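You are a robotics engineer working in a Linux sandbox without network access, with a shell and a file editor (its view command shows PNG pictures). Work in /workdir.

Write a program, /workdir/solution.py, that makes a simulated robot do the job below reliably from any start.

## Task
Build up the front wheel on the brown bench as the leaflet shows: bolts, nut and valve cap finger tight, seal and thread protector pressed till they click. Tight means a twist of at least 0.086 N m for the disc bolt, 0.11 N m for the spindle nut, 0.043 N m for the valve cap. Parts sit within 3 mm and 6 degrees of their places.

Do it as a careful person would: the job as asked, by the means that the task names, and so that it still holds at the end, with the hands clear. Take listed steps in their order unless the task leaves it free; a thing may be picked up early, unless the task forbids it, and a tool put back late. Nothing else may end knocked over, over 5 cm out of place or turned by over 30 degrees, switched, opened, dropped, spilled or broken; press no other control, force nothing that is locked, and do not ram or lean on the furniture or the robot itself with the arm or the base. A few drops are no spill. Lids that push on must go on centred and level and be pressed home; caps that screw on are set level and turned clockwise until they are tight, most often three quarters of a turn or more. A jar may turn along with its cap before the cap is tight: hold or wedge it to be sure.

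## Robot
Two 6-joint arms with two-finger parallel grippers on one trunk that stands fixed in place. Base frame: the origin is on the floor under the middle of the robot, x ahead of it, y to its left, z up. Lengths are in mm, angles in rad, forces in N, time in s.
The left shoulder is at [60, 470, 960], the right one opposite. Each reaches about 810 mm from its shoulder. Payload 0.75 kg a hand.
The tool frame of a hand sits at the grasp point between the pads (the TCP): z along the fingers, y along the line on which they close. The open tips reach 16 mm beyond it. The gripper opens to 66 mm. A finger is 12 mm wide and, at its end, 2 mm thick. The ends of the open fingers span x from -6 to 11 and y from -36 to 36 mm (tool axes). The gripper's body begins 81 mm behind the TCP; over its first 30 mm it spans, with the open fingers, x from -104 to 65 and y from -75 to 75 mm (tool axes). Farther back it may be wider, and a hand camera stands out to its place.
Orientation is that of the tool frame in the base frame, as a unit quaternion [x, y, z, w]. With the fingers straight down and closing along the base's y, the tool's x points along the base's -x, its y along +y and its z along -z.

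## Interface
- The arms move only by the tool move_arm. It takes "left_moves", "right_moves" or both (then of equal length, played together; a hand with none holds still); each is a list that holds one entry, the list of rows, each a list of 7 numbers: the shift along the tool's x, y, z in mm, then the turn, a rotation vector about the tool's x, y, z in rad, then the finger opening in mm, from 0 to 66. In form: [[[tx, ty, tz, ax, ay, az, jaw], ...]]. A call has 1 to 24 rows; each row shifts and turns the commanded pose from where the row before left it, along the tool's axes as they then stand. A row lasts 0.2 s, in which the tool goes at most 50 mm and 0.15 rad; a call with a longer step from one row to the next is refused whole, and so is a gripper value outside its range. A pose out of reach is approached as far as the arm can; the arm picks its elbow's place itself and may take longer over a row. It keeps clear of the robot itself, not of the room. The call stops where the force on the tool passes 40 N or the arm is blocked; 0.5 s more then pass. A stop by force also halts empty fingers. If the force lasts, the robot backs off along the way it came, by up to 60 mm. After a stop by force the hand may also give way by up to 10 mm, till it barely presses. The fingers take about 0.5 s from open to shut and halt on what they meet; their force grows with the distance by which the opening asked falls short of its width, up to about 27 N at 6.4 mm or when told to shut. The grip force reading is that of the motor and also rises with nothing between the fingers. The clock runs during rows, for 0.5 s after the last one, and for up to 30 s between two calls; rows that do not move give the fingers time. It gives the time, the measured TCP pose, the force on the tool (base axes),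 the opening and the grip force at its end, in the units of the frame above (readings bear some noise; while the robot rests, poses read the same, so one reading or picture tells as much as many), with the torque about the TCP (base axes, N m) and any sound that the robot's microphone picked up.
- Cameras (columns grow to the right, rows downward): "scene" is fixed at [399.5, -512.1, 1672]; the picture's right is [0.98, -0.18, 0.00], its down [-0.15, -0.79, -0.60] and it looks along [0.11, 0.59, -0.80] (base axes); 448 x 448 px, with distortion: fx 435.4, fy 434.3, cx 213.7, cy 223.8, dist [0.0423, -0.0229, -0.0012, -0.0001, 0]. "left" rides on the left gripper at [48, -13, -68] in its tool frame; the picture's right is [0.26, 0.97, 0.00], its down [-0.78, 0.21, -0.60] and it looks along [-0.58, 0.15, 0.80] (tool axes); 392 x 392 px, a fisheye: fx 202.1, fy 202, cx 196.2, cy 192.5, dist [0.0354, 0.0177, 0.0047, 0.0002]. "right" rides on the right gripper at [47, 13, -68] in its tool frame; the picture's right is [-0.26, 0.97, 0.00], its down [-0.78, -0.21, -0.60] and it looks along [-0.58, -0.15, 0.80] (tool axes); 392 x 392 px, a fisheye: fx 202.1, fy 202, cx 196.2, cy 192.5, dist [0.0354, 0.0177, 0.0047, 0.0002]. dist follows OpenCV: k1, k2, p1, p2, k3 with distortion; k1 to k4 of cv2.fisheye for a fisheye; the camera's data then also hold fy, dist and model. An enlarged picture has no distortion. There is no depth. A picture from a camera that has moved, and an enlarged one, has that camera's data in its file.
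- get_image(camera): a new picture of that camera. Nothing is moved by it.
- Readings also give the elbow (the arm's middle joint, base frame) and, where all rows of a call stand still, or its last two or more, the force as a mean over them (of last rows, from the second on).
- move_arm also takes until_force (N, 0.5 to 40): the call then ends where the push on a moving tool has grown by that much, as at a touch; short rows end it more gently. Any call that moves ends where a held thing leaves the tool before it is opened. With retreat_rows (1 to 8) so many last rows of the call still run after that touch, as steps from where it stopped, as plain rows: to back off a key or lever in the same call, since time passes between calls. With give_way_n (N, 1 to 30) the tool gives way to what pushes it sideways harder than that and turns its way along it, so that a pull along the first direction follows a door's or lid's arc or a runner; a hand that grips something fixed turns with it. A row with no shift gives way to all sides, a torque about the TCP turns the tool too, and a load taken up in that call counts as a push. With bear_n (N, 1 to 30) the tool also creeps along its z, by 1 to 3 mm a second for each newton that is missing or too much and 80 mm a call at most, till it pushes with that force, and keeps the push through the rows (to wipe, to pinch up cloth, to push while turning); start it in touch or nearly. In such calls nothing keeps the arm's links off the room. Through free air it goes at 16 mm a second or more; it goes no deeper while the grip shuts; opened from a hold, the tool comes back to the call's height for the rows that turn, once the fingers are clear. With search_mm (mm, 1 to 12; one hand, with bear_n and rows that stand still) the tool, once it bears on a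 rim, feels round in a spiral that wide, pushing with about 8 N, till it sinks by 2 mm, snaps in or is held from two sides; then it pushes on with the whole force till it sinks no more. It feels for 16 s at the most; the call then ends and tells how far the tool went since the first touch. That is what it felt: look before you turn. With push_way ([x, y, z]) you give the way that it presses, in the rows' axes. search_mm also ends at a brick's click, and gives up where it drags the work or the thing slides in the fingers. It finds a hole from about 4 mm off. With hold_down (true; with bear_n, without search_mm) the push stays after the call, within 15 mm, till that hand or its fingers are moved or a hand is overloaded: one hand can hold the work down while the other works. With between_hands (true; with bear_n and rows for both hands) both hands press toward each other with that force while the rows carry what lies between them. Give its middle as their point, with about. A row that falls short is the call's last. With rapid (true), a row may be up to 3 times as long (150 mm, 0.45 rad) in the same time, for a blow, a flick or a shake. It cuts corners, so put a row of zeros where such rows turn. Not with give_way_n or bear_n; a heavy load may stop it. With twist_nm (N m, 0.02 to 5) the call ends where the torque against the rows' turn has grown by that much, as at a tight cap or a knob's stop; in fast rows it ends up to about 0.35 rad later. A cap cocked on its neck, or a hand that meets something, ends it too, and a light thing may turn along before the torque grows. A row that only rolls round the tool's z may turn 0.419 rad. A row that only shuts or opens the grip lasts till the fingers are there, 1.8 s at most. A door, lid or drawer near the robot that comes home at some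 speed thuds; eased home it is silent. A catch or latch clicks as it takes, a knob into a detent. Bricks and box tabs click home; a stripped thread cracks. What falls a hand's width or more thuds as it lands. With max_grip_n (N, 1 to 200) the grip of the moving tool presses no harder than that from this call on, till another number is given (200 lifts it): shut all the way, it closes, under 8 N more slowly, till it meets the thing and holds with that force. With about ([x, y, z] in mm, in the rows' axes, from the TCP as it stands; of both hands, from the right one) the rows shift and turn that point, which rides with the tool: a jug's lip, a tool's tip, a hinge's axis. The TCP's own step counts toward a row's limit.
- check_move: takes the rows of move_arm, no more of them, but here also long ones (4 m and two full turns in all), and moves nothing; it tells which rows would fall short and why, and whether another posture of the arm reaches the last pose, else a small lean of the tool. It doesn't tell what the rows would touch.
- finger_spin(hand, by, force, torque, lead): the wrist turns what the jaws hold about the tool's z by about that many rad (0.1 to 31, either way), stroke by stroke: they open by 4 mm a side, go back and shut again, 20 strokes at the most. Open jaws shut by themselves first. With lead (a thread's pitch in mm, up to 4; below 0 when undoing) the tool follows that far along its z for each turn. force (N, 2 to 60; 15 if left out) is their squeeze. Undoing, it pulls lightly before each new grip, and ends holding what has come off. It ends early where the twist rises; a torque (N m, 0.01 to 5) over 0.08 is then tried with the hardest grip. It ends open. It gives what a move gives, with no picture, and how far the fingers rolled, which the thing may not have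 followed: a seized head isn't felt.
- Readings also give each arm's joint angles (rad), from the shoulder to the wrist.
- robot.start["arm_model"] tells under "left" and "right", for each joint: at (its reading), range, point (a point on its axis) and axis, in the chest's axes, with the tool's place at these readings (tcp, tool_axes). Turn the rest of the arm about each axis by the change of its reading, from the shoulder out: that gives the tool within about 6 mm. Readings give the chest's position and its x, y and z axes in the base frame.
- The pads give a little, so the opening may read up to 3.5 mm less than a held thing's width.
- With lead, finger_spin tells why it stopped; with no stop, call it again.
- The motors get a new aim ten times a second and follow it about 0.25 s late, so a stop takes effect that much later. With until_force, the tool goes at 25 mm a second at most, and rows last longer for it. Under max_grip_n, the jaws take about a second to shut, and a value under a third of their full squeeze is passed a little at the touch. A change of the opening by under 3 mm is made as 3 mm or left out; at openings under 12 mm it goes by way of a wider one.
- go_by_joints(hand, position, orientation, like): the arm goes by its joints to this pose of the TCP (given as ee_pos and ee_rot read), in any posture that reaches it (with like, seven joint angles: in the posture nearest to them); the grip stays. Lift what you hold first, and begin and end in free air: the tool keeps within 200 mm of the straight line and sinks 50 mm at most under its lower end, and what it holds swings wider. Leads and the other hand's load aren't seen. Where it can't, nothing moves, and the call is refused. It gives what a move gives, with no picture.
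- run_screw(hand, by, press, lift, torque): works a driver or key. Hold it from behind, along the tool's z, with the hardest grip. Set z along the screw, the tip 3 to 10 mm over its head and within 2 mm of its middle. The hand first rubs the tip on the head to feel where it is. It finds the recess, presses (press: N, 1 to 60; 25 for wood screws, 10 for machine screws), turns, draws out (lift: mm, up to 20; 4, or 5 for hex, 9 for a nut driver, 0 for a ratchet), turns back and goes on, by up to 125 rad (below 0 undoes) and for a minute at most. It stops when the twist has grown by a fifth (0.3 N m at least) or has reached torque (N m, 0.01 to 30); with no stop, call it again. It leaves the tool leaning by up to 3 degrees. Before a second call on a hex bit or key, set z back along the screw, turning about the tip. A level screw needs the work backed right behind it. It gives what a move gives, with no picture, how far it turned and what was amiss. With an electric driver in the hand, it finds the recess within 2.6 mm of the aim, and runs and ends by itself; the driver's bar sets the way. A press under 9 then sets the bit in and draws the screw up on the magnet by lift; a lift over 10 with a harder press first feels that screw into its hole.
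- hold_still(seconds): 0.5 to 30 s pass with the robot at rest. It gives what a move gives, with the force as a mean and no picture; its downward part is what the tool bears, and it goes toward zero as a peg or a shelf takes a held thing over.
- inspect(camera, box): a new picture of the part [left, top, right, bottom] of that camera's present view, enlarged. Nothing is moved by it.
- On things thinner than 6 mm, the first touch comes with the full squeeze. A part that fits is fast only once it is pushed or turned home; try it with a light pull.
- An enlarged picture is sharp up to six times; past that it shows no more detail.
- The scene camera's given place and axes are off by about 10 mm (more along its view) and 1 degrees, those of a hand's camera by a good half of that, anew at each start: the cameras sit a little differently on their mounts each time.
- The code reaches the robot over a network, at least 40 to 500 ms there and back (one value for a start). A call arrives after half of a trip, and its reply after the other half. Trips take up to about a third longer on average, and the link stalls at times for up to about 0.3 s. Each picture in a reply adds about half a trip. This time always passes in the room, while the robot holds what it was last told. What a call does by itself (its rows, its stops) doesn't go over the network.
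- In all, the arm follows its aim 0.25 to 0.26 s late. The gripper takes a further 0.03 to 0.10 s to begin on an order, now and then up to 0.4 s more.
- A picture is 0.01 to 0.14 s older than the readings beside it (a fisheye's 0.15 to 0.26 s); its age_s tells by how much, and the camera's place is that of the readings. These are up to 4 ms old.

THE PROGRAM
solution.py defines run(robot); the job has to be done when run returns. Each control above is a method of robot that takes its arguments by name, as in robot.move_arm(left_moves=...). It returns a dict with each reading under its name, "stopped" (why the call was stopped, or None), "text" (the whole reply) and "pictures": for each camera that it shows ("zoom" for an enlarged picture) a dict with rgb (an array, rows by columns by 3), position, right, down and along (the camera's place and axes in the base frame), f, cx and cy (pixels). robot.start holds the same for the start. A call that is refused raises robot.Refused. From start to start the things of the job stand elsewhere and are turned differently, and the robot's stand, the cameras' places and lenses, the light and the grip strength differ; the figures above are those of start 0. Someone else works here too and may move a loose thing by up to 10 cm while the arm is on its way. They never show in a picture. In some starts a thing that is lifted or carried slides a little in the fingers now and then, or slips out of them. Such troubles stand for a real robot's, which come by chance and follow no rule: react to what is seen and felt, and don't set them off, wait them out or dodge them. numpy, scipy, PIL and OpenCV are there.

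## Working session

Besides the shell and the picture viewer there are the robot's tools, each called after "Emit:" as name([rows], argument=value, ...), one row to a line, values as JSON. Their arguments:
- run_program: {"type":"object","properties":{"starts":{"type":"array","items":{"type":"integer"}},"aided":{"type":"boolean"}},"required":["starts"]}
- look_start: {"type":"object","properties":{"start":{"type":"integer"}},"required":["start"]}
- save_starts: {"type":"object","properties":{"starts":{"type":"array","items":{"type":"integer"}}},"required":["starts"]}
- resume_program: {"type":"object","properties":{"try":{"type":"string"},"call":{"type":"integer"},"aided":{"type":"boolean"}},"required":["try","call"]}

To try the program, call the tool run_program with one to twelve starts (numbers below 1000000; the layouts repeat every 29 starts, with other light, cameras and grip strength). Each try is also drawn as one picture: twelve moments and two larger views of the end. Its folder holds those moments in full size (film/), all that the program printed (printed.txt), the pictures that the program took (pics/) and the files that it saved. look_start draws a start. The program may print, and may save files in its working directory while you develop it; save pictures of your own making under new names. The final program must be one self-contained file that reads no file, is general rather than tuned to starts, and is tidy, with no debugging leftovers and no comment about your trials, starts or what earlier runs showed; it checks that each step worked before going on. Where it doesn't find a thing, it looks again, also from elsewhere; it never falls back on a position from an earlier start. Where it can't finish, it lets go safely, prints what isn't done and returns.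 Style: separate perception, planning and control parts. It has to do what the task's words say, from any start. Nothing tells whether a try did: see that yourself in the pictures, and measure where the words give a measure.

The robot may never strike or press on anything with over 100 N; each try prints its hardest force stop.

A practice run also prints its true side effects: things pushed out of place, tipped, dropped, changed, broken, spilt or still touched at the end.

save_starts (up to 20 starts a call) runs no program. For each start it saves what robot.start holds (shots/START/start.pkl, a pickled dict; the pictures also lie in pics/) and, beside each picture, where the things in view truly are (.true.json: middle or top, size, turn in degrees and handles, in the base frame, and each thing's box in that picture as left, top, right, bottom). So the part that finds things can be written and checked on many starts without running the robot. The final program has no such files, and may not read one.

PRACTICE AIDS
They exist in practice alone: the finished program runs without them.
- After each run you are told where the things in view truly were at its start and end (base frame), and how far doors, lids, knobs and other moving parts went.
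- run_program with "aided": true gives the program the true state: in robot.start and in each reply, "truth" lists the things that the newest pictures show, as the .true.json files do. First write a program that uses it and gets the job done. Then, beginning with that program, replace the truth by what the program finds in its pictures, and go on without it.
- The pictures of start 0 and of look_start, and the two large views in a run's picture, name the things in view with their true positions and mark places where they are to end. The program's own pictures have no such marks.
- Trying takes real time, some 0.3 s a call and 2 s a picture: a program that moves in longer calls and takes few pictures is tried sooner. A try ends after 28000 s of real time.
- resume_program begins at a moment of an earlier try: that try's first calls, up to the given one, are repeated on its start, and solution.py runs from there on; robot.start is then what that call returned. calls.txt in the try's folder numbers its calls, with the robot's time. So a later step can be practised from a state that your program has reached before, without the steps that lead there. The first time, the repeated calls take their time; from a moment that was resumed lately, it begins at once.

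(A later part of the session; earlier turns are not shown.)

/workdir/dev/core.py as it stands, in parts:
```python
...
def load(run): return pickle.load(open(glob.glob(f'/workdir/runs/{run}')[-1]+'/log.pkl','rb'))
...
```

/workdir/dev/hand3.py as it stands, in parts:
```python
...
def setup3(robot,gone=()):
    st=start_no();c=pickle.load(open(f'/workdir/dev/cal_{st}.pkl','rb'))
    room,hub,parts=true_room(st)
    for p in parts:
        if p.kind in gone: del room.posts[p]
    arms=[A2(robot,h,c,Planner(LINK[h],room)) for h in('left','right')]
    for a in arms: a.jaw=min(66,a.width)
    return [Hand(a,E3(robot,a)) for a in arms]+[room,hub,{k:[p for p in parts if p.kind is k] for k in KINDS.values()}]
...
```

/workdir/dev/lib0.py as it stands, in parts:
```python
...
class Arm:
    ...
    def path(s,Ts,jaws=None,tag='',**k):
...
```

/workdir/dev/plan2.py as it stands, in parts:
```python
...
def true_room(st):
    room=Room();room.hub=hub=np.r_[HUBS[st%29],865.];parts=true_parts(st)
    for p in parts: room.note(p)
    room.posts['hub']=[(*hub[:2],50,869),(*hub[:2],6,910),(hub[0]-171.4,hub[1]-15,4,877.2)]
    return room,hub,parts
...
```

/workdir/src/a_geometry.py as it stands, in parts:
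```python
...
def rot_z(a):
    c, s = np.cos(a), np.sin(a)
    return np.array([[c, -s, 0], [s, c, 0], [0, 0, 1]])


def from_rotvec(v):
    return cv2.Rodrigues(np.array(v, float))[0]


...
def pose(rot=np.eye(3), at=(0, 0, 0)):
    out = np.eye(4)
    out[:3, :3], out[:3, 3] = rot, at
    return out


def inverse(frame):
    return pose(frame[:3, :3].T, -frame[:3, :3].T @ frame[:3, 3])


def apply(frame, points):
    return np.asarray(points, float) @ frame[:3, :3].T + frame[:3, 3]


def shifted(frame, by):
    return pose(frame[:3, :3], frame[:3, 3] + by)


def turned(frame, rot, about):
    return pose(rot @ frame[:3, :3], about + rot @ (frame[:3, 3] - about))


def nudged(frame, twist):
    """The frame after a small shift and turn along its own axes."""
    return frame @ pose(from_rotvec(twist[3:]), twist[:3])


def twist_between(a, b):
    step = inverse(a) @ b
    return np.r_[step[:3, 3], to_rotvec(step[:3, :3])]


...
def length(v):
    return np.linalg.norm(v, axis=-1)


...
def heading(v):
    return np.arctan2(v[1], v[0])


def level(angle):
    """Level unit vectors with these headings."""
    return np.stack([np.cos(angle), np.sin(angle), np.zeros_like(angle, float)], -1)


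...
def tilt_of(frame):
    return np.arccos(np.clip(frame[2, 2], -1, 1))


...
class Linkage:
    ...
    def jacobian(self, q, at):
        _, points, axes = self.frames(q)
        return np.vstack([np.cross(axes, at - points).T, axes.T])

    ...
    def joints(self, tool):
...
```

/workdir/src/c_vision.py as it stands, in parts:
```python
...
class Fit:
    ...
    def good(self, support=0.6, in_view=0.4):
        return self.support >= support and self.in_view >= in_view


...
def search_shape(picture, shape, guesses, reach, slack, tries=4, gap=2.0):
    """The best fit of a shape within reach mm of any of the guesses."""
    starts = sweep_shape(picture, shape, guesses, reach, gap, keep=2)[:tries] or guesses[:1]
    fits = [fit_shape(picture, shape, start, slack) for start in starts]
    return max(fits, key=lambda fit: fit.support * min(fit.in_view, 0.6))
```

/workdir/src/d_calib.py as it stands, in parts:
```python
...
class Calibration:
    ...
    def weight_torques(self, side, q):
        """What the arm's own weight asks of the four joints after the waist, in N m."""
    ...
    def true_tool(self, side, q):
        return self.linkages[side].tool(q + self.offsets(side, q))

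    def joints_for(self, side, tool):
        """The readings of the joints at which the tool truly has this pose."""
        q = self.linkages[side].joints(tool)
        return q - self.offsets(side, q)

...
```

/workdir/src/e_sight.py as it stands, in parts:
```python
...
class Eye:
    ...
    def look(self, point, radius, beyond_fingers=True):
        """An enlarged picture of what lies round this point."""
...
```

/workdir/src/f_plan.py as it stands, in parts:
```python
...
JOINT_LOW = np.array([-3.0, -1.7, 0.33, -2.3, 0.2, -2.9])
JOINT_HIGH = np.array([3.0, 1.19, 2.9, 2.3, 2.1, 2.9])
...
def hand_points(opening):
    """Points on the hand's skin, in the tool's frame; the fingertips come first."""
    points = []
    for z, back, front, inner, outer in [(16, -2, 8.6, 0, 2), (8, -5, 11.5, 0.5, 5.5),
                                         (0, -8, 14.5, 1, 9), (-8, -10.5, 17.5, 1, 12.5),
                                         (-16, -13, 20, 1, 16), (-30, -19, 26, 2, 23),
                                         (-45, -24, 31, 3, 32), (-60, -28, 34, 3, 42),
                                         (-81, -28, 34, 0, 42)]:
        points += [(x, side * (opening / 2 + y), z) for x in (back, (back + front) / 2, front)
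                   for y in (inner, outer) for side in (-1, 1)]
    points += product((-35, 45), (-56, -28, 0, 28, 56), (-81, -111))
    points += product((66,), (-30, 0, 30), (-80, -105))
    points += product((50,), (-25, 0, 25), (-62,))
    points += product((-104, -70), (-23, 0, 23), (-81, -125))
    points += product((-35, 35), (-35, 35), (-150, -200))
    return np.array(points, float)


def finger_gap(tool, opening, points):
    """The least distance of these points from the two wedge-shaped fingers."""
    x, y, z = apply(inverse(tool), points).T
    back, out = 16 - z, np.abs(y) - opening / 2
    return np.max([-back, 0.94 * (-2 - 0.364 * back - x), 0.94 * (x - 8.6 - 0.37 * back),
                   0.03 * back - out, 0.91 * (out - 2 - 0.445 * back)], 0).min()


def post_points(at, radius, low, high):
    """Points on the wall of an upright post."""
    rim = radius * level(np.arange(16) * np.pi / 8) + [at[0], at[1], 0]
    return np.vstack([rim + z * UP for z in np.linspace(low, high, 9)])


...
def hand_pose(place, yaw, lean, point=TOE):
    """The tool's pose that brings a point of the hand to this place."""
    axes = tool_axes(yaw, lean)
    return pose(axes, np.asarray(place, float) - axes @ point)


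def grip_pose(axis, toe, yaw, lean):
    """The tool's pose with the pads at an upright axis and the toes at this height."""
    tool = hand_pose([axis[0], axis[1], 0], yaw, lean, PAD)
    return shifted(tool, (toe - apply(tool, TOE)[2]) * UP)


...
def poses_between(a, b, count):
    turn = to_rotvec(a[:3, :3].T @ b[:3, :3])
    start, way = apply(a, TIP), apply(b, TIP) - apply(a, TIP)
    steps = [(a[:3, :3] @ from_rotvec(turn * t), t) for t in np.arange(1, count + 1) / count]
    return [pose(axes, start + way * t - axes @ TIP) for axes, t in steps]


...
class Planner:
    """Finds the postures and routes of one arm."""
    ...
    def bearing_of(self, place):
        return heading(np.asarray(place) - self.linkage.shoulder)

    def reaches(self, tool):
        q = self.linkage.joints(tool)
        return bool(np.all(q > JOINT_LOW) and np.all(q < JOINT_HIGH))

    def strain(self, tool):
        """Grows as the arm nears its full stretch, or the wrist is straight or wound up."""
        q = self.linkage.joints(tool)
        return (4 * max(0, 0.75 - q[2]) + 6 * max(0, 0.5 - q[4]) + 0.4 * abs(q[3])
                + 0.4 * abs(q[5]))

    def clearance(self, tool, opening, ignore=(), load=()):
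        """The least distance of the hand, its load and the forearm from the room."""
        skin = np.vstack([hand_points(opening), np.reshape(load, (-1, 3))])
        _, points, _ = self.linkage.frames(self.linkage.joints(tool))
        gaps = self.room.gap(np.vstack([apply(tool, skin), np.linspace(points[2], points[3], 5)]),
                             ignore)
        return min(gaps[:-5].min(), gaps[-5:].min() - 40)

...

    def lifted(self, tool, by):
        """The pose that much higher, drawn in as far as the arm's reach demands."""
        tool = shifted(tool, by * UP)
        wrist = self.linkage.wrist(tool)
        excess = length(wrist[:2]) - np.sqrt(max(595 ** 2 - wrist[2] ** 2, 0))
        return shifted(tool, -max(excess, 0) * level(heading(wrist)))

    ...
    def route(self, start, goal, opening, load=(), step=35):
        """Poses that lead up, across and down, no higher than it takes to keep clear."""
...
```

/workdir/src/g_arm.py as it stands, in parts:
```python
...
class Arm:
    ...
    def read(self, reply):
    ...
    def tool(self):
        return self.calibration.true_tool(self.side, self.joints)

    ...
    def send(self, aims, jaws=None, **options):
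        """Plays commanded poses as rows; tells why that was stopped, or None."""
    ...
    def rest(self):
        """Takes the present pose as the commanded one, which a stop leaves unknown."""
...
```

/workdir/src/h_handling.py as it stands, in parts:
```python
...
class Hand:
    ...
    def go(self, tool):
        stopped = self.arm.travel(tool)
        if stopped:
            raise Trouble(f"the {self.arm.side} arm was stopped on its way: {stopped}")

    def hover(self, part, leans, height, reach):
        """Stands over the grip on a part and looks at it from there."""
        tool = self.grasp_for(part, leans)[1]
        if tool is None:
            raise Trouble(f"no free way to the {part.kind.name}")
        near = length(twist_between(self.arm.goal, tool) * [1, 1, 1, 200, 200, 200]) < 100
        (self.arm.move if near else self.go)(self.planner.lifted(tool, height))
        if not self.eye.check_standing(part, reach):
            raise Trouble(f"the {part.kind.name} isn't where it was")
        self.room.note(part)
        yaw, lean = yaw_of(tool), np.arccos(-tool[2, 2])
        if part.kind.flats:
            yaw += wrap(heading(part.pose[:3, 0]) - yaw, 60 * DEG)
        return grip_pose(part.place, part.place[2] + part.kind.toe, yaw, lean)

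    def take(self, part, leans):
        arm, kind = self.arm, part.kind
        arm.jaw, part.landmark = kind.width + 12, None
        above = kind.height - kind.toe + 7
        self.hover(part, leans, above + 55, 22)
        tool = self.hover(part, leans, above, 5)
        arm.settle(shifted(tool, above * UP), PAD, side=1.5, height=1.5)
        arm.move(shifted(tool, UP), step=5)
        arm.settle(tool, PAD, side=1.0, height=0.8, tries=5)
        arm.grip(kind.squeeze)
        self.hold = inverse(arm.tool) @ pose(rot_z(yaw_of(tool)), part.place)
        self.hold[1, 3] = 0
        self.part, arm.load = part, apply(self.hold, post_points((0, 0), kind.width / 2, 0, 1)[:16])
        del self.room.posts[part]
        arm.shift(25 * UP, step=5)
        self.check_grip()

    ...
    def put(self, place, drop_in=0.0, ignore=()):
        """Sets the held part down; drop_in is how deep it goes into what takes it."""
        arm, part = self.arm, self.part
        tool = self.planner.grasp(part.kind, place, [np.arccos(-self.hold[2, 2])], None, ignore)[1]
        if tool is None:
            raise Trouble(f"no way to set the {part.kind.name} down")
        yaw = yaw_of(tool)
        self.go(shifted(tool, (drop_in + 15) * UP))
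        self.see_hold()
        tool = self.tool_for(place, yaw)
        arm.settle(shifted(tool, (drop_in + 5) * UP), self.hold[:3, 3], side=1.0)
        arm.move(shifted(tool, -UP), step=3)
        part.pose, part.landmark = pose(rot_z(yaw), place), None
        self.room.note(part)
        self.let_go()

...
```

View /tmp/m.png

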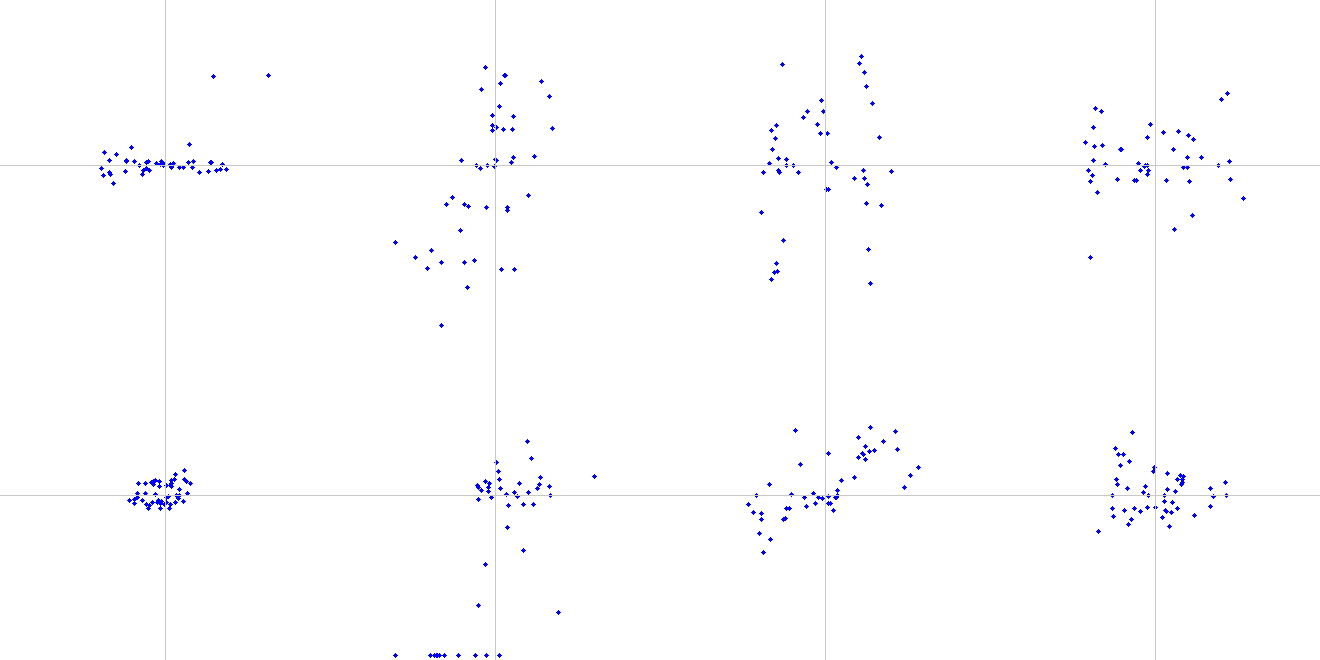

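```bash
cd /workdir && cat > solution.py <<'E'
import sys; sys.path.insert(0,'/workdir/dev')
from hand3 import *
@guarded
def run(robot):
    HL,HR,room,hub,parts=setup3(robot);L=HL.arm;K=L.linkage
    def gj(q): B=L.aim=K.tool(q);L.read(robot.go_by_joints(hand='left',position=B[:3,3].tolist(),orientation=Rotation.from_matrix(B[:3,:3]).as_quat().tolist()))
    for T in (grip_pose(hub+[28,60,0],925,-40*DEG,48*DEG),grip_pose(hub+[-150,80,0],925,-25*DEG,20*DEG)):
        HL.go(T);L.rest();q=K.joints(L.aim);A=K.tool(q);b=np.array([10,-45,30,12,20,15])*1e-3
        kinds={'gj':lambda:(gj(q+b),gj(q)),'gj-up':lambda:(gj(q-b),gj(q)),'rows':lambda:L.send([K.tool(q+b),A]),'slow':lambda:L.send([K.tool(q+b*t) for t in(1,1,.6,.3,0)]),'row,gj':lambda:(L.send([K.tool(q+b)]),gj(q))}
        for k,f in kinds.items():
            P=[];t0=L.r['time_s']
            for i in range(12): f();P.append(np.r_[rot_z(-q[0])@(K.tool(L.joints)[:3,3]-A[:3,3]),(L.joints-q)[:3]*1e3])
            print(k,np.mean(P,0).round(1),np.std(P,0).round(1),'diff',(np.std(np.diff(P,axis=0),0)[:3]).round(1),round((L.r['time_s']-t0)/12,1))
        for j,st in((0,.5),(1,2),(2,2)):
            gj(q+b);gj(q);q0=L.joints[j];o=[]
            for i in range(1,13): gj(q-np.eye(6)[j]*np.sign(b[j])*st*i*1e-3);o.append(abs(L.joints[j]-q0)*1e3)
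            print(j,st,np.round(o,1))
E
```

```text
(no output)
```

Emit:
run_program(starts=[0], aided=true)

```text
start 0: the program ran to its end; ended at 313 s after 284 calls; force stops 0; side effects: none; picture: runs/038_start0/film.png
truly, at the start (base frame, mm): long distance tube middle [605.0, -216.0, 770.0], turned 5.0 degrees; ball bearing middle [557.0, -161.0, 746.0], turned -123.0 degrees; brake disc middle [609.0, 601.0, 758.0], turned -96.0 degrees; short collar middle [415.0, -240.0, 751.0], turned -30.0 degrees; spindle washer middle [407.0, -109.0, 755.0], turned -89.0 degrees; dust seal middle [467.0, -157.0, 744.0], turned 0.0 degrees; disc bolt middle [477.0, -286.0, 758.0], turned -83.0 degrees; disc bolt middle [516.0, -282.0, 758.0], turned -83.0 degrees; disc bolt middle [556.0, -277.0, 758.0], turned -83.0 degrees; disc bolt middle [596.0, -273.0, 758.0], turned -83.0 degrees; spindle nut middle [413.0, -48.0, 745.0], turned -99.0 degrees; thread protector middle [409.0, 464.0, 748.0], turned -111.0 degrees; valve cap middle [412.0, -11.0, 748.0], turned -55.0 degrees; washer peg middle [407.0, -109.0, 749.0], turned -89.0 degrees; bolt block middle [536.0, -280.0, 750.0], turned -83.0 degrees; red lead middle [479.0, -450.0, 743.0]
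truly, at the end (base frame, mm): long distance tube middle [605.0, -216.0, 770.0], turned 5.0 degrees; ball bearing middle [557.0, -161.0, 746.0], turned -123.0 degrees; brake disc middle [609.0, 601.0, 758.0], turned -96.0 degrees; short collar middle [415.0, -240.0, 751.0], turned -30.0 degrees; spindle washer middle [407.0, -109.0, 755.0], turned -89.0 degrees; dust seal middle [467.0, -157.0, 744.0], turned 0.0 degrees; disc bolt middle [477.0, -286.0, 758.0], turned -83.0 degrees; disc bolt middle [516.0, -282.0, 758.0], turned -83.0 degrees; disc bolt middle [556.0, -277.0, 758.0], turned -83.0 degrees; disc bolt middle [596.0, -273.0, 758.0], turned -83.0 degrees; spindle nut middle [413.0, -48.0, 745.0], turned -99.0 degrees; thread protector middle [409.0, 464.0, 748.0], turned -111.0 degrees; valve cap middle [412.0, -11.0, 748.0], turned -55.0 degrees; bench wheel middle [705.0, 180.0, 826.0], turned -90.0 degrees; washer peg middle [407.0, -109.0, 749.0], turned -89.0 degrees; leaflet middle [946.0, 186.0, 1033.0], turned -89.0 degrees
gj [ -3.2   2.4 -13.3   2.8   7.3  16.6] [0.3 0.3 0.8 0.8 2.  3.9] diff [0.6 0.4 1.2] 2.1
gj-up [ -1.6  -2.4 -32.2  -3.3  44.4   2.5] [0.4 0.4 0.5 1.  2.3 5.3] diff [0.5 0.6 0.7] 2.1
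rows [ -2.8   2.1 -15.5   3.   12.7  13.6] [0.9 0.8 1.6 1.6 3.6 8.1] diff [1.1 0.9 2.2] 1.2
slow [ -3.    3.3 -12.7   4.5   8.3  13.5] [0.5 0.7 0.8 1.3 3.7 8.2] diff [0.6 0.8 1.1] 1.8
row,gj [ -3.2   2.4 -13.4   3.3   8.6  14.2] [0.3 0.5 0.3 0.9 1.9 3.8] diff [0.2 0.7 0.5] 2.0
0 0.5 [0.7 1.7 2.7 2.9 3.7 3.7 3.7 6.6 6.6 6.6 7.7 7.7]
1 2 [ 1.1  1.   7.5  7.8  9.1  8.8 11.8 20.7 19.9 22.1 22.1 21.9]
2 2 [ 0.5  8.6  7.3  6.6 17.6 17.6 25.3 13.2 14.1 16.  19.2 23.7]
gj [-5.3  2.1 -8.8  2.3  5.5 15. ] [0.4 0.4 0.3 0.9 1.3 1.9] diff [0.7 0.6 0.4] 2.1
gj-up [ -0.5  -2.  -19.1  -3.   35.6   0.2] [0.1 0.4 0.3 1.3 2.  3.3] diff [0.2 0.6 0.5] 2.0
rows [-4.8  1.4 -9.6  1.6  7.6 14.8] [1.1 0.8 0.8 1.6 3.7 6.9] diff [1.  1.  1.2] 1.2
slow [-4.   2.  -8.2  2.2  8.   9.6] [0.7 0.7 0.8 2.  2.7 4.6] diff [0.7 0.6 0.9] 1.8
row,gj [-5.2  2.1 -8.8  2.2  5.6 15. ] [0.2 0.2 0.2 1.  1.8 3.3] diff [0.3 0.3 0.3] 2.0
0 0.5 [0.2 2.4 2.4 2.4 2.4 3.5 3.5 3.5 5.8 5.8 5.8 5.8]
1 2 [ 1.8  0.9  1.5  9.4  9.4  9.2 10.4 11.3 14.8 14.9 16.6 21.4]
2 2 [ 0.8  2.4  3.3  8.9  9.7 13.1 16.  17.6 15.7 22.1 22.9 23.4]
```

```bash
cd /workdir
cat > src/g_arm.py <<'E'
# =====================================================================================
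# Control: one soft arm
# =====================================================================================

class Trouble(Exception):
    """A step didn't work."""


class Arm:
    """Moves one hand to true poses, allowing for its joints' friction, sag and give."""
    PLAY = np.array([2.6, 14.5, 7.3, 2.5, 4.5, 3]) * 1e-3   # rad by which friction holds joints back
    SAG = np.array([2.8, 1.9, 8, 3]) * 1e-3                 # rad to the N m of the arm's weight
    GIVE = np.array([14.5, 4.1, 3.2, 19, 11, 90]) * 1e-3    # rad to the N m of a load
    RUN_UP = np.array([-3, 12, -10, -3, -5, -3]) * 1e-3     # the last motion before a precise stop
    OPEN = 66.0

    def __init__(self, robot, side, calibration, planner):
        self.robot, self.side, self.calibration, self.planner = robot, side, calibration, planner
        self.linkage = planner.linkage
        self.jaw, self.load, self.weight, self.sounds = self.OPEN, (), 0.0, []
        self.lag = np.zeros(6)
        self.read(robot.start)
        self.rest()

    def read(self, reply):
        def reading(name):
            return np.array(reply[f"{self.side}_{name}"], float)

        axes = Rotation.from_quat(reading("ee_rot")).as_matrix()
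        self.joints = self.linkage.joints(pose(axes, reading("ee_pos")))
        self.posture, self.force = reading("joint angles"), reading("wrist_force")
        self.width, self.torque = float(reading("gripper_width")), reading("wrist_torque")
        if reply.get("heard"):
            self.sounds.append(str(reply["heard"]))
        return reply

    @property
    def tool(self):
        return self.calibration.true_tool(self.side, self.joints)

    def at(self, point=TOE):
        return apply(self.tool, point)

    def send(self, aims, jaws=None, **options):
        """Plays commanded poses as rows; tells why that was stopped, or None."""
        rows, before = [], self.aim
        for aim, jaw in zip(aims, jaws or [self.jaw] * len(aims)):
            hop = twist_between(before, aim)
            count = int(max(length(hop[:3]) / 45, length(hop[3:]) / 0.145)) + 1
            for step in poses_between(before, aim, count):
                rows.append((step, [float(v) for v in (*twist_between(before, step), jaw)]))
                before = step
        for first in range(0, len(rows), 24):
            batch = rows[first:first + 24]
            self.aim, self.jaw = batch[-1][0], batch[-1][1][6]
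            moves = {f"{self.side}_moves": [[row for _, row in batch]]}
            reply = self.read(self.robot.move_arm(**moves, **options))
            if reply["stopped"] or "out of reach" in reply["text"]:
                self.rest()
                return reply["stopped"] or "out of reach"
        return None

    def command(self, aim):
        """Sets the commanded pose outright, which suits only one that is very near."""
        try:
            self.aim, before = aim, self.aim
            self.read(self.robot.go_by_joints(
                hand=self.side, position=aim[:3, 3].tolist(), like=self.posture.tolist(),
                orientation=Rotation.from_matrix(aim[:3, :3]).as_quat().tolist()))
        except self.robot.Refused:
            self.aim = before
            return False
        return True

    def rest(self):
        """Takes the present pose as the commanded one, which a stop leaves unknown."""
        self.goal, self.way, self.push = self.tool, np.zeros(6), np.zeros(3)
        self.aim = self.linkage.tool(self.joints)
        self.command(self.aim_for(self.joints))

    def give(self, q, push, point):
        """How far the joints yield when this point of the hand pushes with that force."""
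        levers = self.linkage.jacobian(q, apply(self.linkage.tool(q), point))[:3] / 1000
        return self.GIVE * (push @ levers)

    def aim_for(self, q, point=TOE):
        """The command under which the joints come to these readings, the way they now move."""
        sag = np.r_[0, self.SAG * self.calibration.weight_torques(self.side, q), 0]
        give = self.give(q, self.push, point)
        if self.weight:
            give += self.give(q, self.weight * UP, np.mean(self.load, 0))
        return self.linkage.tool(q + self.lag - sag + self.PLAY * self.way + give)

    def follow(self, tools, push=(0, 0, 0), point=TOE, **options):
        """Goes through the poses, a row for each, while the push changes by 5 N a row."""
        start, change = self.push, np.array(push, float) - self.push
        rise = max(1, int(np.ceil(length(change) / 5)))
        aims, before = [], self.calibration.joints_for(self.side, self.goal)
        tools = list(tools) + [tools[-1]] * (rise - len(tools))
        path = [self.calibration.joints_for(self.side, tool) for tool in tools]
        if np.any(path < np.minimum(JOINT_LOW, before) - 0.12) or np.any(path > JOINT_HIGH + 0.1):
            raise Trouble(f"the {self.side} arm can't take a pose that the step needs")
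        for row, q in enumerate(path):
            self.way, before = np.clip(self.way + (q - before) / 0.004, -1, 1), q
            self.push = start + change * min(1, (row + 1) / rise)
            aims.append(self.aim_for(q, point))
        self.goal = tools[-1]
        return self.send(aims, **options)

    def move(self, tool, step=12.0, **options):
        """Goes straight, by so many mm a row."""
        hop = twist_between(self.goal, tool)
        count = int(max(length(hop[:3]) / step, length(hop[3:]) / 0.08)) + 1
        return self.follow(poses_between(self.goal, tool, count), **options)

    def shift(self, by, **options):
        return self.move(shifted(self.goal, by), **options)

    def travel(self, tool, step=35.0):
        """Goes there round what is in the way."""
        stopped = self.follow(self.planner.route(self.goal, tool, max(self.jaw, self.width),
                                                 self.load, step))
        if stopped:
            raise Trouble(f"the {self.side} arm was stopped on its way: {stopped}")

    def approach(self, tool):
        """Comes to a near pose with each joint on the same side of its friction every time."""
        q = self.calibration.joints_for(self.side, tool)
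        self.way = -np.sign(self.RUN_UP)
        stopped = self.send([self.aim_for(q - self.RUN_UP)])
        if stopped:
            return stopped
        self.goal, self.way = tool, np.sign(self.RUN_UP)
        return None if self.command(self.aim_for(q)) else self.send([self.aim_for(q)])

    def settle(self, tool, point=TOE, side=0.7, height=1.2, tries=8):
        """Corrects the command, in free air, till the point is that near to its place."""
        far = length(twist_between(self.goal, tool) * [1, 1, 1, 100, 100, 100]) > 3
        if (far or self.push.any()) and self.move(tool, step=8):
            return False
        for attempt in range(tries):
            if self.approach(tool):
                return False
            miss = self.at(point) - apply(tool, point)
            if (length(miss[:2]) < side and abs(miss[2]) < height
                    and length(twist_between(self.tool, tool)[3:]) < 1 * DEG):
                return True
            self.learn(0.9 if length(miss) > 1.5 else 0.5)
        return False

    def learn(self, gain):
        miss = self.calibration.joints_for(self.side, self.goal) - self.joints
        self.lag = np.clip(self.lag + gain * miss, -0.025, 0.025)

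    def drag(self, tool, point, limit, near=0.4):
        """Pulls a held thing level with a growing force till the point is at its place."""
        push = np.zeros(3)
        for _ in range(12):
            stopped = self.move(tool, step=3, push=push, point=point)
            miss = (apply(tool, point) - self.at(point))[:2]
            if stopped or length(miss) < near:
                break
            levers = self.linkage.jacobian(self.joints, self.at(point))[:2]
            push[:2] += 700 * np.linalg.solve(levers * self.GIVE @ levers.T, miss)
            push *= min(1, limit / length(push))

    def relax(self):
        """Stops pushing on what the hand touches."""
        self.move(self.tool)

    def grip(self, opening, **options):
        self.send([self.aim], [float(np.clip(opening, 0, self.OPEN))], **options)
        return self.width

    def wait(self, seconds=0.5):
        self.read(self.robot.hold_still(seconds=seconds))


E
python3 - <<'E'
s=open('src/f_plan.py').read()
a=s.index("    for z, back, front, inner, outer in");b=s.index("        points += [(x, side")
s=s[:a]+'''    for z, back, front, inner, outer in [(16, -2, 8.6, 0, 2), (8, -5, 11.5, 0.5, 5),
                                         (0, -8, 14.5, 1.5, 7.5), (-8, -10.5, 17.5, 2.5, 10),
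                                         (-16, -13, 20, 3.5, 12.5), (-30, -19, 26, 5, 17),
                                         (-45, -24, 31, 6, 24), (-60, -28, 34, 6, 32),
                                         (-81, -28, 34, 0, 40)]:
'''+s[b:]
s=s.replace("0.03 * back - out, 0.91 * (out - 2 - 0.445 * back)]","0.11 * back - out, 0.95 * (out - 2 - 0.33 * back)]")
s=s.replace('''    def lifted(''','''    def stroke(self, axis, toes, opening, posts):
        """The lean and the first and last heading of the longest free turn about an axis."""
        best, yaws = (-np.inf, None), self.bearing_of(axis) + np.arange(120, -121, -3) * DEG
        for lean in np.arange(5, 56, 5) * DEG:
            run = []
            for yaw in yaws:
                tools = [grip_pose(axis, toe, yaw, lean) for toe in toes]
                free = (all(map(self.reaches, tools)) and finger_gap(tools[0], opening, posts) > 2
                        and self.clearance(tools[0], opening, ("hub",)) > 6)
                run = (run + [(yaw, self.strain(tools[0]))])[-41:] if free else []
                if len(run) > 1:
                    merit = (np.sqrt(run[0][0] - yaw) - 0.25 * lean
                             - 0.12 * max(strain for _, strain in run))
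                    best = max(best, (merit, (lean, run[0][0], yaw)))
        return best[1]

    def lifted(''')
s+='''DISC_PAD = np.array([3.4, 0.0, 7.0])     # the point of the hand that holds the disc's inner ring


def ring_grip(disc, window, side, lean, roll):
    """One finger in the disc's middle and one in a window; the roll keeps the disc from sagging."""
    place = disc[:3, 3] + 41.2 * level(window) - DISC_THICKNESS / 2 * UP
    tool = hand_pose(place, window + side * np.pi / 2, lean, DISC_PAD)
    return turned(tool, from_rotvec(-roll * level(window + np.pi / 2)), place)


def plan_disc(planner, disc):
    """The grip's window, side and lean, and the tool's pose for letting go over the hub."""
    hub, best = planner.room.hub, (np.inf, None)
    spindle = post_points(hub, 6, SPIGOT, SPINDLE_TOP)
    offsets = [r * level(a) for r in range(0, 15, 2) for a in np.arange(16 if r else 1) * np.pi / 8]
    for lean, side, window in product(np.arange(10, 51, 5) * DEG, (1, -1),
                                      np.array([22.5, -22.5, 157.5, -157.5]) * DEG):
        take = ring_grip(disc, heading(disc[:3, 0]) + window, side, lean, 15 * DEG)
        if not (all(map(planner.reaches, (take, shifted(take, 120 * UP))))
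                and planner.clearance(take, 33, ("bench", "disc")) > 8):
            continue
        for quarter in np.arange(4) * np.pi / 2:
            give = ring_grip(pose(at=hub), quarter + window, side, lean, 7 * DEG)
            give = shifted(give, (SPIGOT + 1.5 - apply(give, hand_points(25))[:, 2].min()) * UP)
            if not all(map(planner.reaches, (give, shifted(give, 55 * UP)))):
                continue
            for offset in offsets:
                if finger_gap(shifted(give, offset), 32, spindle) > 2.5:
                    cost = (planner.strain(take) + planner.strain(shifted(give, 55 * UP))
                            + length(offset) / 6 + lean)
                    if cost < best[0]:
                        best = cost, (window, side, lean, shifted(give, offset))
                    break
    return best[1]


def spoke_grip(planner):
    """The tool's pose, in the frame of the disc on the hub, that holds one of its near spokes."""
    seat, depth, grips = pose(at=planner.room.hub + DISC_THICKNESS * UP), 11, []
    for spoke, lean in product(np.array([135, 180]) * DEG, np.arange(10, 36, 5) * DEG):
        radius = 68.5 - (depth * np.tan(lean + 20 * DEG) - 10 * np.cos(lean)) / 2
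        grip = hand_pose(radius * level(spoke) - depth * UP, spoke + np.pi, lean)
        if planner.reaches(shifted(seat @ grip, 30 * UP)):
            grips.append((planner.strain(seat @ grip) + abs(lean - 20 * DEG), grip))
    return min(grips, key=lambda option: option[0])[1]


'''
open('src/f_plan.py','w').write(s)
s=open('src/h_handling.py').read()
a=s.index("    def go(");b=s.index("    def hover(");s=s[:a]+s[b:]
s=s.replace("else self.go)","else self.arm.travel)").replace("self.go(","arm.travel(")
s=s.replace('''side=1.5, height=1.5)
        arm.move(shifted(tool, UP), step=5)
        arm.settle(tool, PAD, side=1.0, height=0.8, tries=5)''','''side=1.5, height=2)
        arm.settle(tool, PAD, side=0.9, height=0.9, tries=4)''')
open('src/h_handling.py','w').write(s)
s=open('src/e_sight.py').read()
s=s.rstrip()+'''

    def check_disc(self, guess, reach, tilts=(0,)):
        """The fit of the disc's upper face near this pose, or None."""
        picture = self.look(guess[:3, 3], 100)
        guesses = [nudged(guess, [0, 0, 0, a * DEG, b * DEG, 0]) for a, b in product(tilts, tilts)]
        fit = search_shape(picture, DISC_SHAPE, guesses, reach, [5, 5, 5, 0.1, 0.1, 0.1])
        return fit if fit.good(0.6, 0.25) else None


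'''
open('src/e_sight.py','w').write(s)
E
cat > src/j_steps.py <<'E'
# =====================================================================================
# Control: the steps of the leaflet
# =====================================================================================

class DiscStep:
    """Carries the brake disc to the hub and works it into its seat."""
    WEIGHT = 6.0

    def __init__(self, hand):
        self.arm, self.eye, self.planner, self.room = hand.arm, hand.eye, hand.planner, hand.room

    def see(self, guess, reach, tilts=(0,)):
        fit = self.eye.check_disc(guess, reach, tilts)
        if fit is None:
            raise Trouble("the brake disc isn't where it should be")
        return fit.pose

    def bring(self, disc):
        arm, plan = self.arm, plan_disc(self.planner, disc)
        if plan is None:
            raise Trouble("no way to carry the brake disc")
        window, side, lean, release = plan

        def grip():
            return ring_grip(disc, heading(disc[:3, 0]) + window, side, lean, 15 * DEG)

        arm.jaw = 33
        arm.travel(nudged(grip(), [0, 0, -45, 0, 0, 0]))
        disc = self.see(disc, 15)
        arm.settle(nudged(grip(), [0, 0, -24, 0, 0, 0]), DISC_PAD)
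        arm.settle(grip(), DISC_PAD, side=1, height=1, tries=3)
        arm.grip(0)
        hold = inverse(arm.tool) @ disc
        arm.load, arm.weight = apply(hold, 110 * level(np.arange(24) * 15 * DEG)), self.WEIGHT
        self.room.posts.pop("disc", None)
        arm.shift(40 * UP, step=5)
        arm.travel(shifted(release, 55 * UP), step=20)
        release = release @ hold @ inverse(self.see(arm.tool @ hold, 6, (-3, 0, 3))) @ arm.tool
        arm.settle(shifted(release, 48 * UP), DISC_PAD, side=2, height=3)
        arm.settle(shifted(release, 5 * UP), DISC_PAD)
        arm.move(release, step=2)
        arm.weight /= 2
        arm.move(release)
        arm.load, arm.weight = (), 0.0
        arm.grip(31)
        arm.move(nudged(release, [0, 0, -20, 0, 0, 0]), step=5)
        arm.move(self.planner.lifted(arm.goal, 30))

    def seat(self):
        arm, grip = self.arm, spoke_grip(self.planner)
        for _ in range(8):
            seat = pose(at=self.room.hub + DISC_THICKNESS * UP)
            arm.jaw = 50
            arm.travel(self.planner.lifted(seat @ grip, 70))
            disc = self.see(shifted(seat, 2 * UP), 14, (-3, 0, 3))
            miss = twist_between(seat, disc)
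            print("disc", miss / [1, 1, 1, DEG, DEG, DEG])
            if length(miss[:3]) < 1.5 and tilt_of(disc) < 0.7 * DEG and abs(miss[5]) < 0.4 * DEG:
                return
            arm.jaw = 24
            arm.settle(shifted(disc @ grip, 17 * UP), side=1.2, height=2)
            arm.move(disc @ grip, step=4)
            if arm.grip(0) > 8:
                arm.load, arm.weight = [inverse(grip)[:3, 3]], self.WEIGHT / 2
                arm.drag(shifted(seat @ grip, (arm.tool - seat @ grip)[2, 3] * UP), arm.load[0], 14,
                         near=0.3)
                arm.load, arm.weight = (), 0.0
                arm.relax()
            arm.grip(24)
            arm.shift(20 * UP, step=6)
        raise Trouble("the brake disc doesn't sit in its seat")


E
cd dev; cat > plan3.py <<'E'
from plan2 import *
for st in (0,17,3,16,15,13,4,11,2,5,9,1,8,21):
    room,hub,parts=true_room(st);PL=Planner(LINK['left'],room);out=[];t0=time.time();posts=post_points(hub,6,870,910)
    for h in BOLT_HOLES:
        out.append(PL.stroke(hub+h,(871,881),19,posts));posts=np.vstack([posts,post_points(hub+h,7,870,878.5)])
    out.append(PL.stroke(hub,(886,910),28,posts[144:]));out.append(PL.stroke(hub+[-171.4,-15,0],(868,880),20,posts))
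    print(st,*[None if o is None else (np.array(o)/DEG).round().astype(int) for o in out],round(time.time()-t0,1))
E
python3 plan3.py
```

```text
0 [ 55 -37 -52] [ 50 -15 -48] [ 45  15 -69] [ 45  31 -77] [ 50  15 -63] [  5  27 -93] 2.2
17 [ 55 -37 -52] [ 50 -14 -53] [ 50  31 -74] [ 45  41 -79] [ 50  28 -68] [  5  32 -88] 2.5
3 [ 50 -37 -52] [ 45 -15 -60] [ 45  18 -75] [ 45  31 -89] [ 50  18 -78] [   5   20 -100] 2.4
16 [ 40 -36 -54] [ 45 -14 -68] [ 30  22 -74] [ 35  35 -85] [ 45  28 -80] [  5  24 -96] 1.9
15 [ 35 -38 -53] [ 40 -16 -67] [ 25  35 -73] [ 20  39 -81] [ 45  38 -82] [  5  29 -91] 2.1
13 [ 35 -39 -54] [ 40 -17 -80] [ 35  28 -74] [ 20  29 -91] [ 45  28 -92] [   5   16 -104] 3.0
4 [ 30 -37 -52] [ 40 -15 -69] [ 30  45 -75] [ 15  44 -76] [ 35  42 -78] [  5  34 -86] 2.9
11 [ 30 -38 -53] [ 35 -16 -82] [ 15  34 -77] [  5  33 -87] [ 30  32 -88] [  5  21 -99] 2.9
2 [ 20 -37 -55] [ 25 -14 -80] [ 10  45 -75] [  5  38 -82] [ 20  36 -84] [  5  26 -94] 2.9
5 [ 10 -15 -60] [ 20 -16 -85] [  5  43 -77] [  5  43 -77] [ 10  41 -79] [  5  31 -89] 4.4
9 [ 10 -16 -73] [   5  -11 -119] [  5  42 -78] [  5  48 -72] [  5  46 -74] [  5  37 -83] 3.9
1 [ 10 -16 -73] [   5  -12 -132] [  5  44 -76] [  5  31 -89] [  5  30 -90] [   5   17 -103] 3.2
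8 [  5  -6 -84] [   5  -13 -133] [  5  42 -78] [  5  36 -84] [  5  34 -86] [  5  22 -98] 3.4
21 [  5  -8 -83] [   5  -11 -131] [  5  41 -79] [  5  41 -79] [  5  39 -81] [  5  28 -92] 3.6
```

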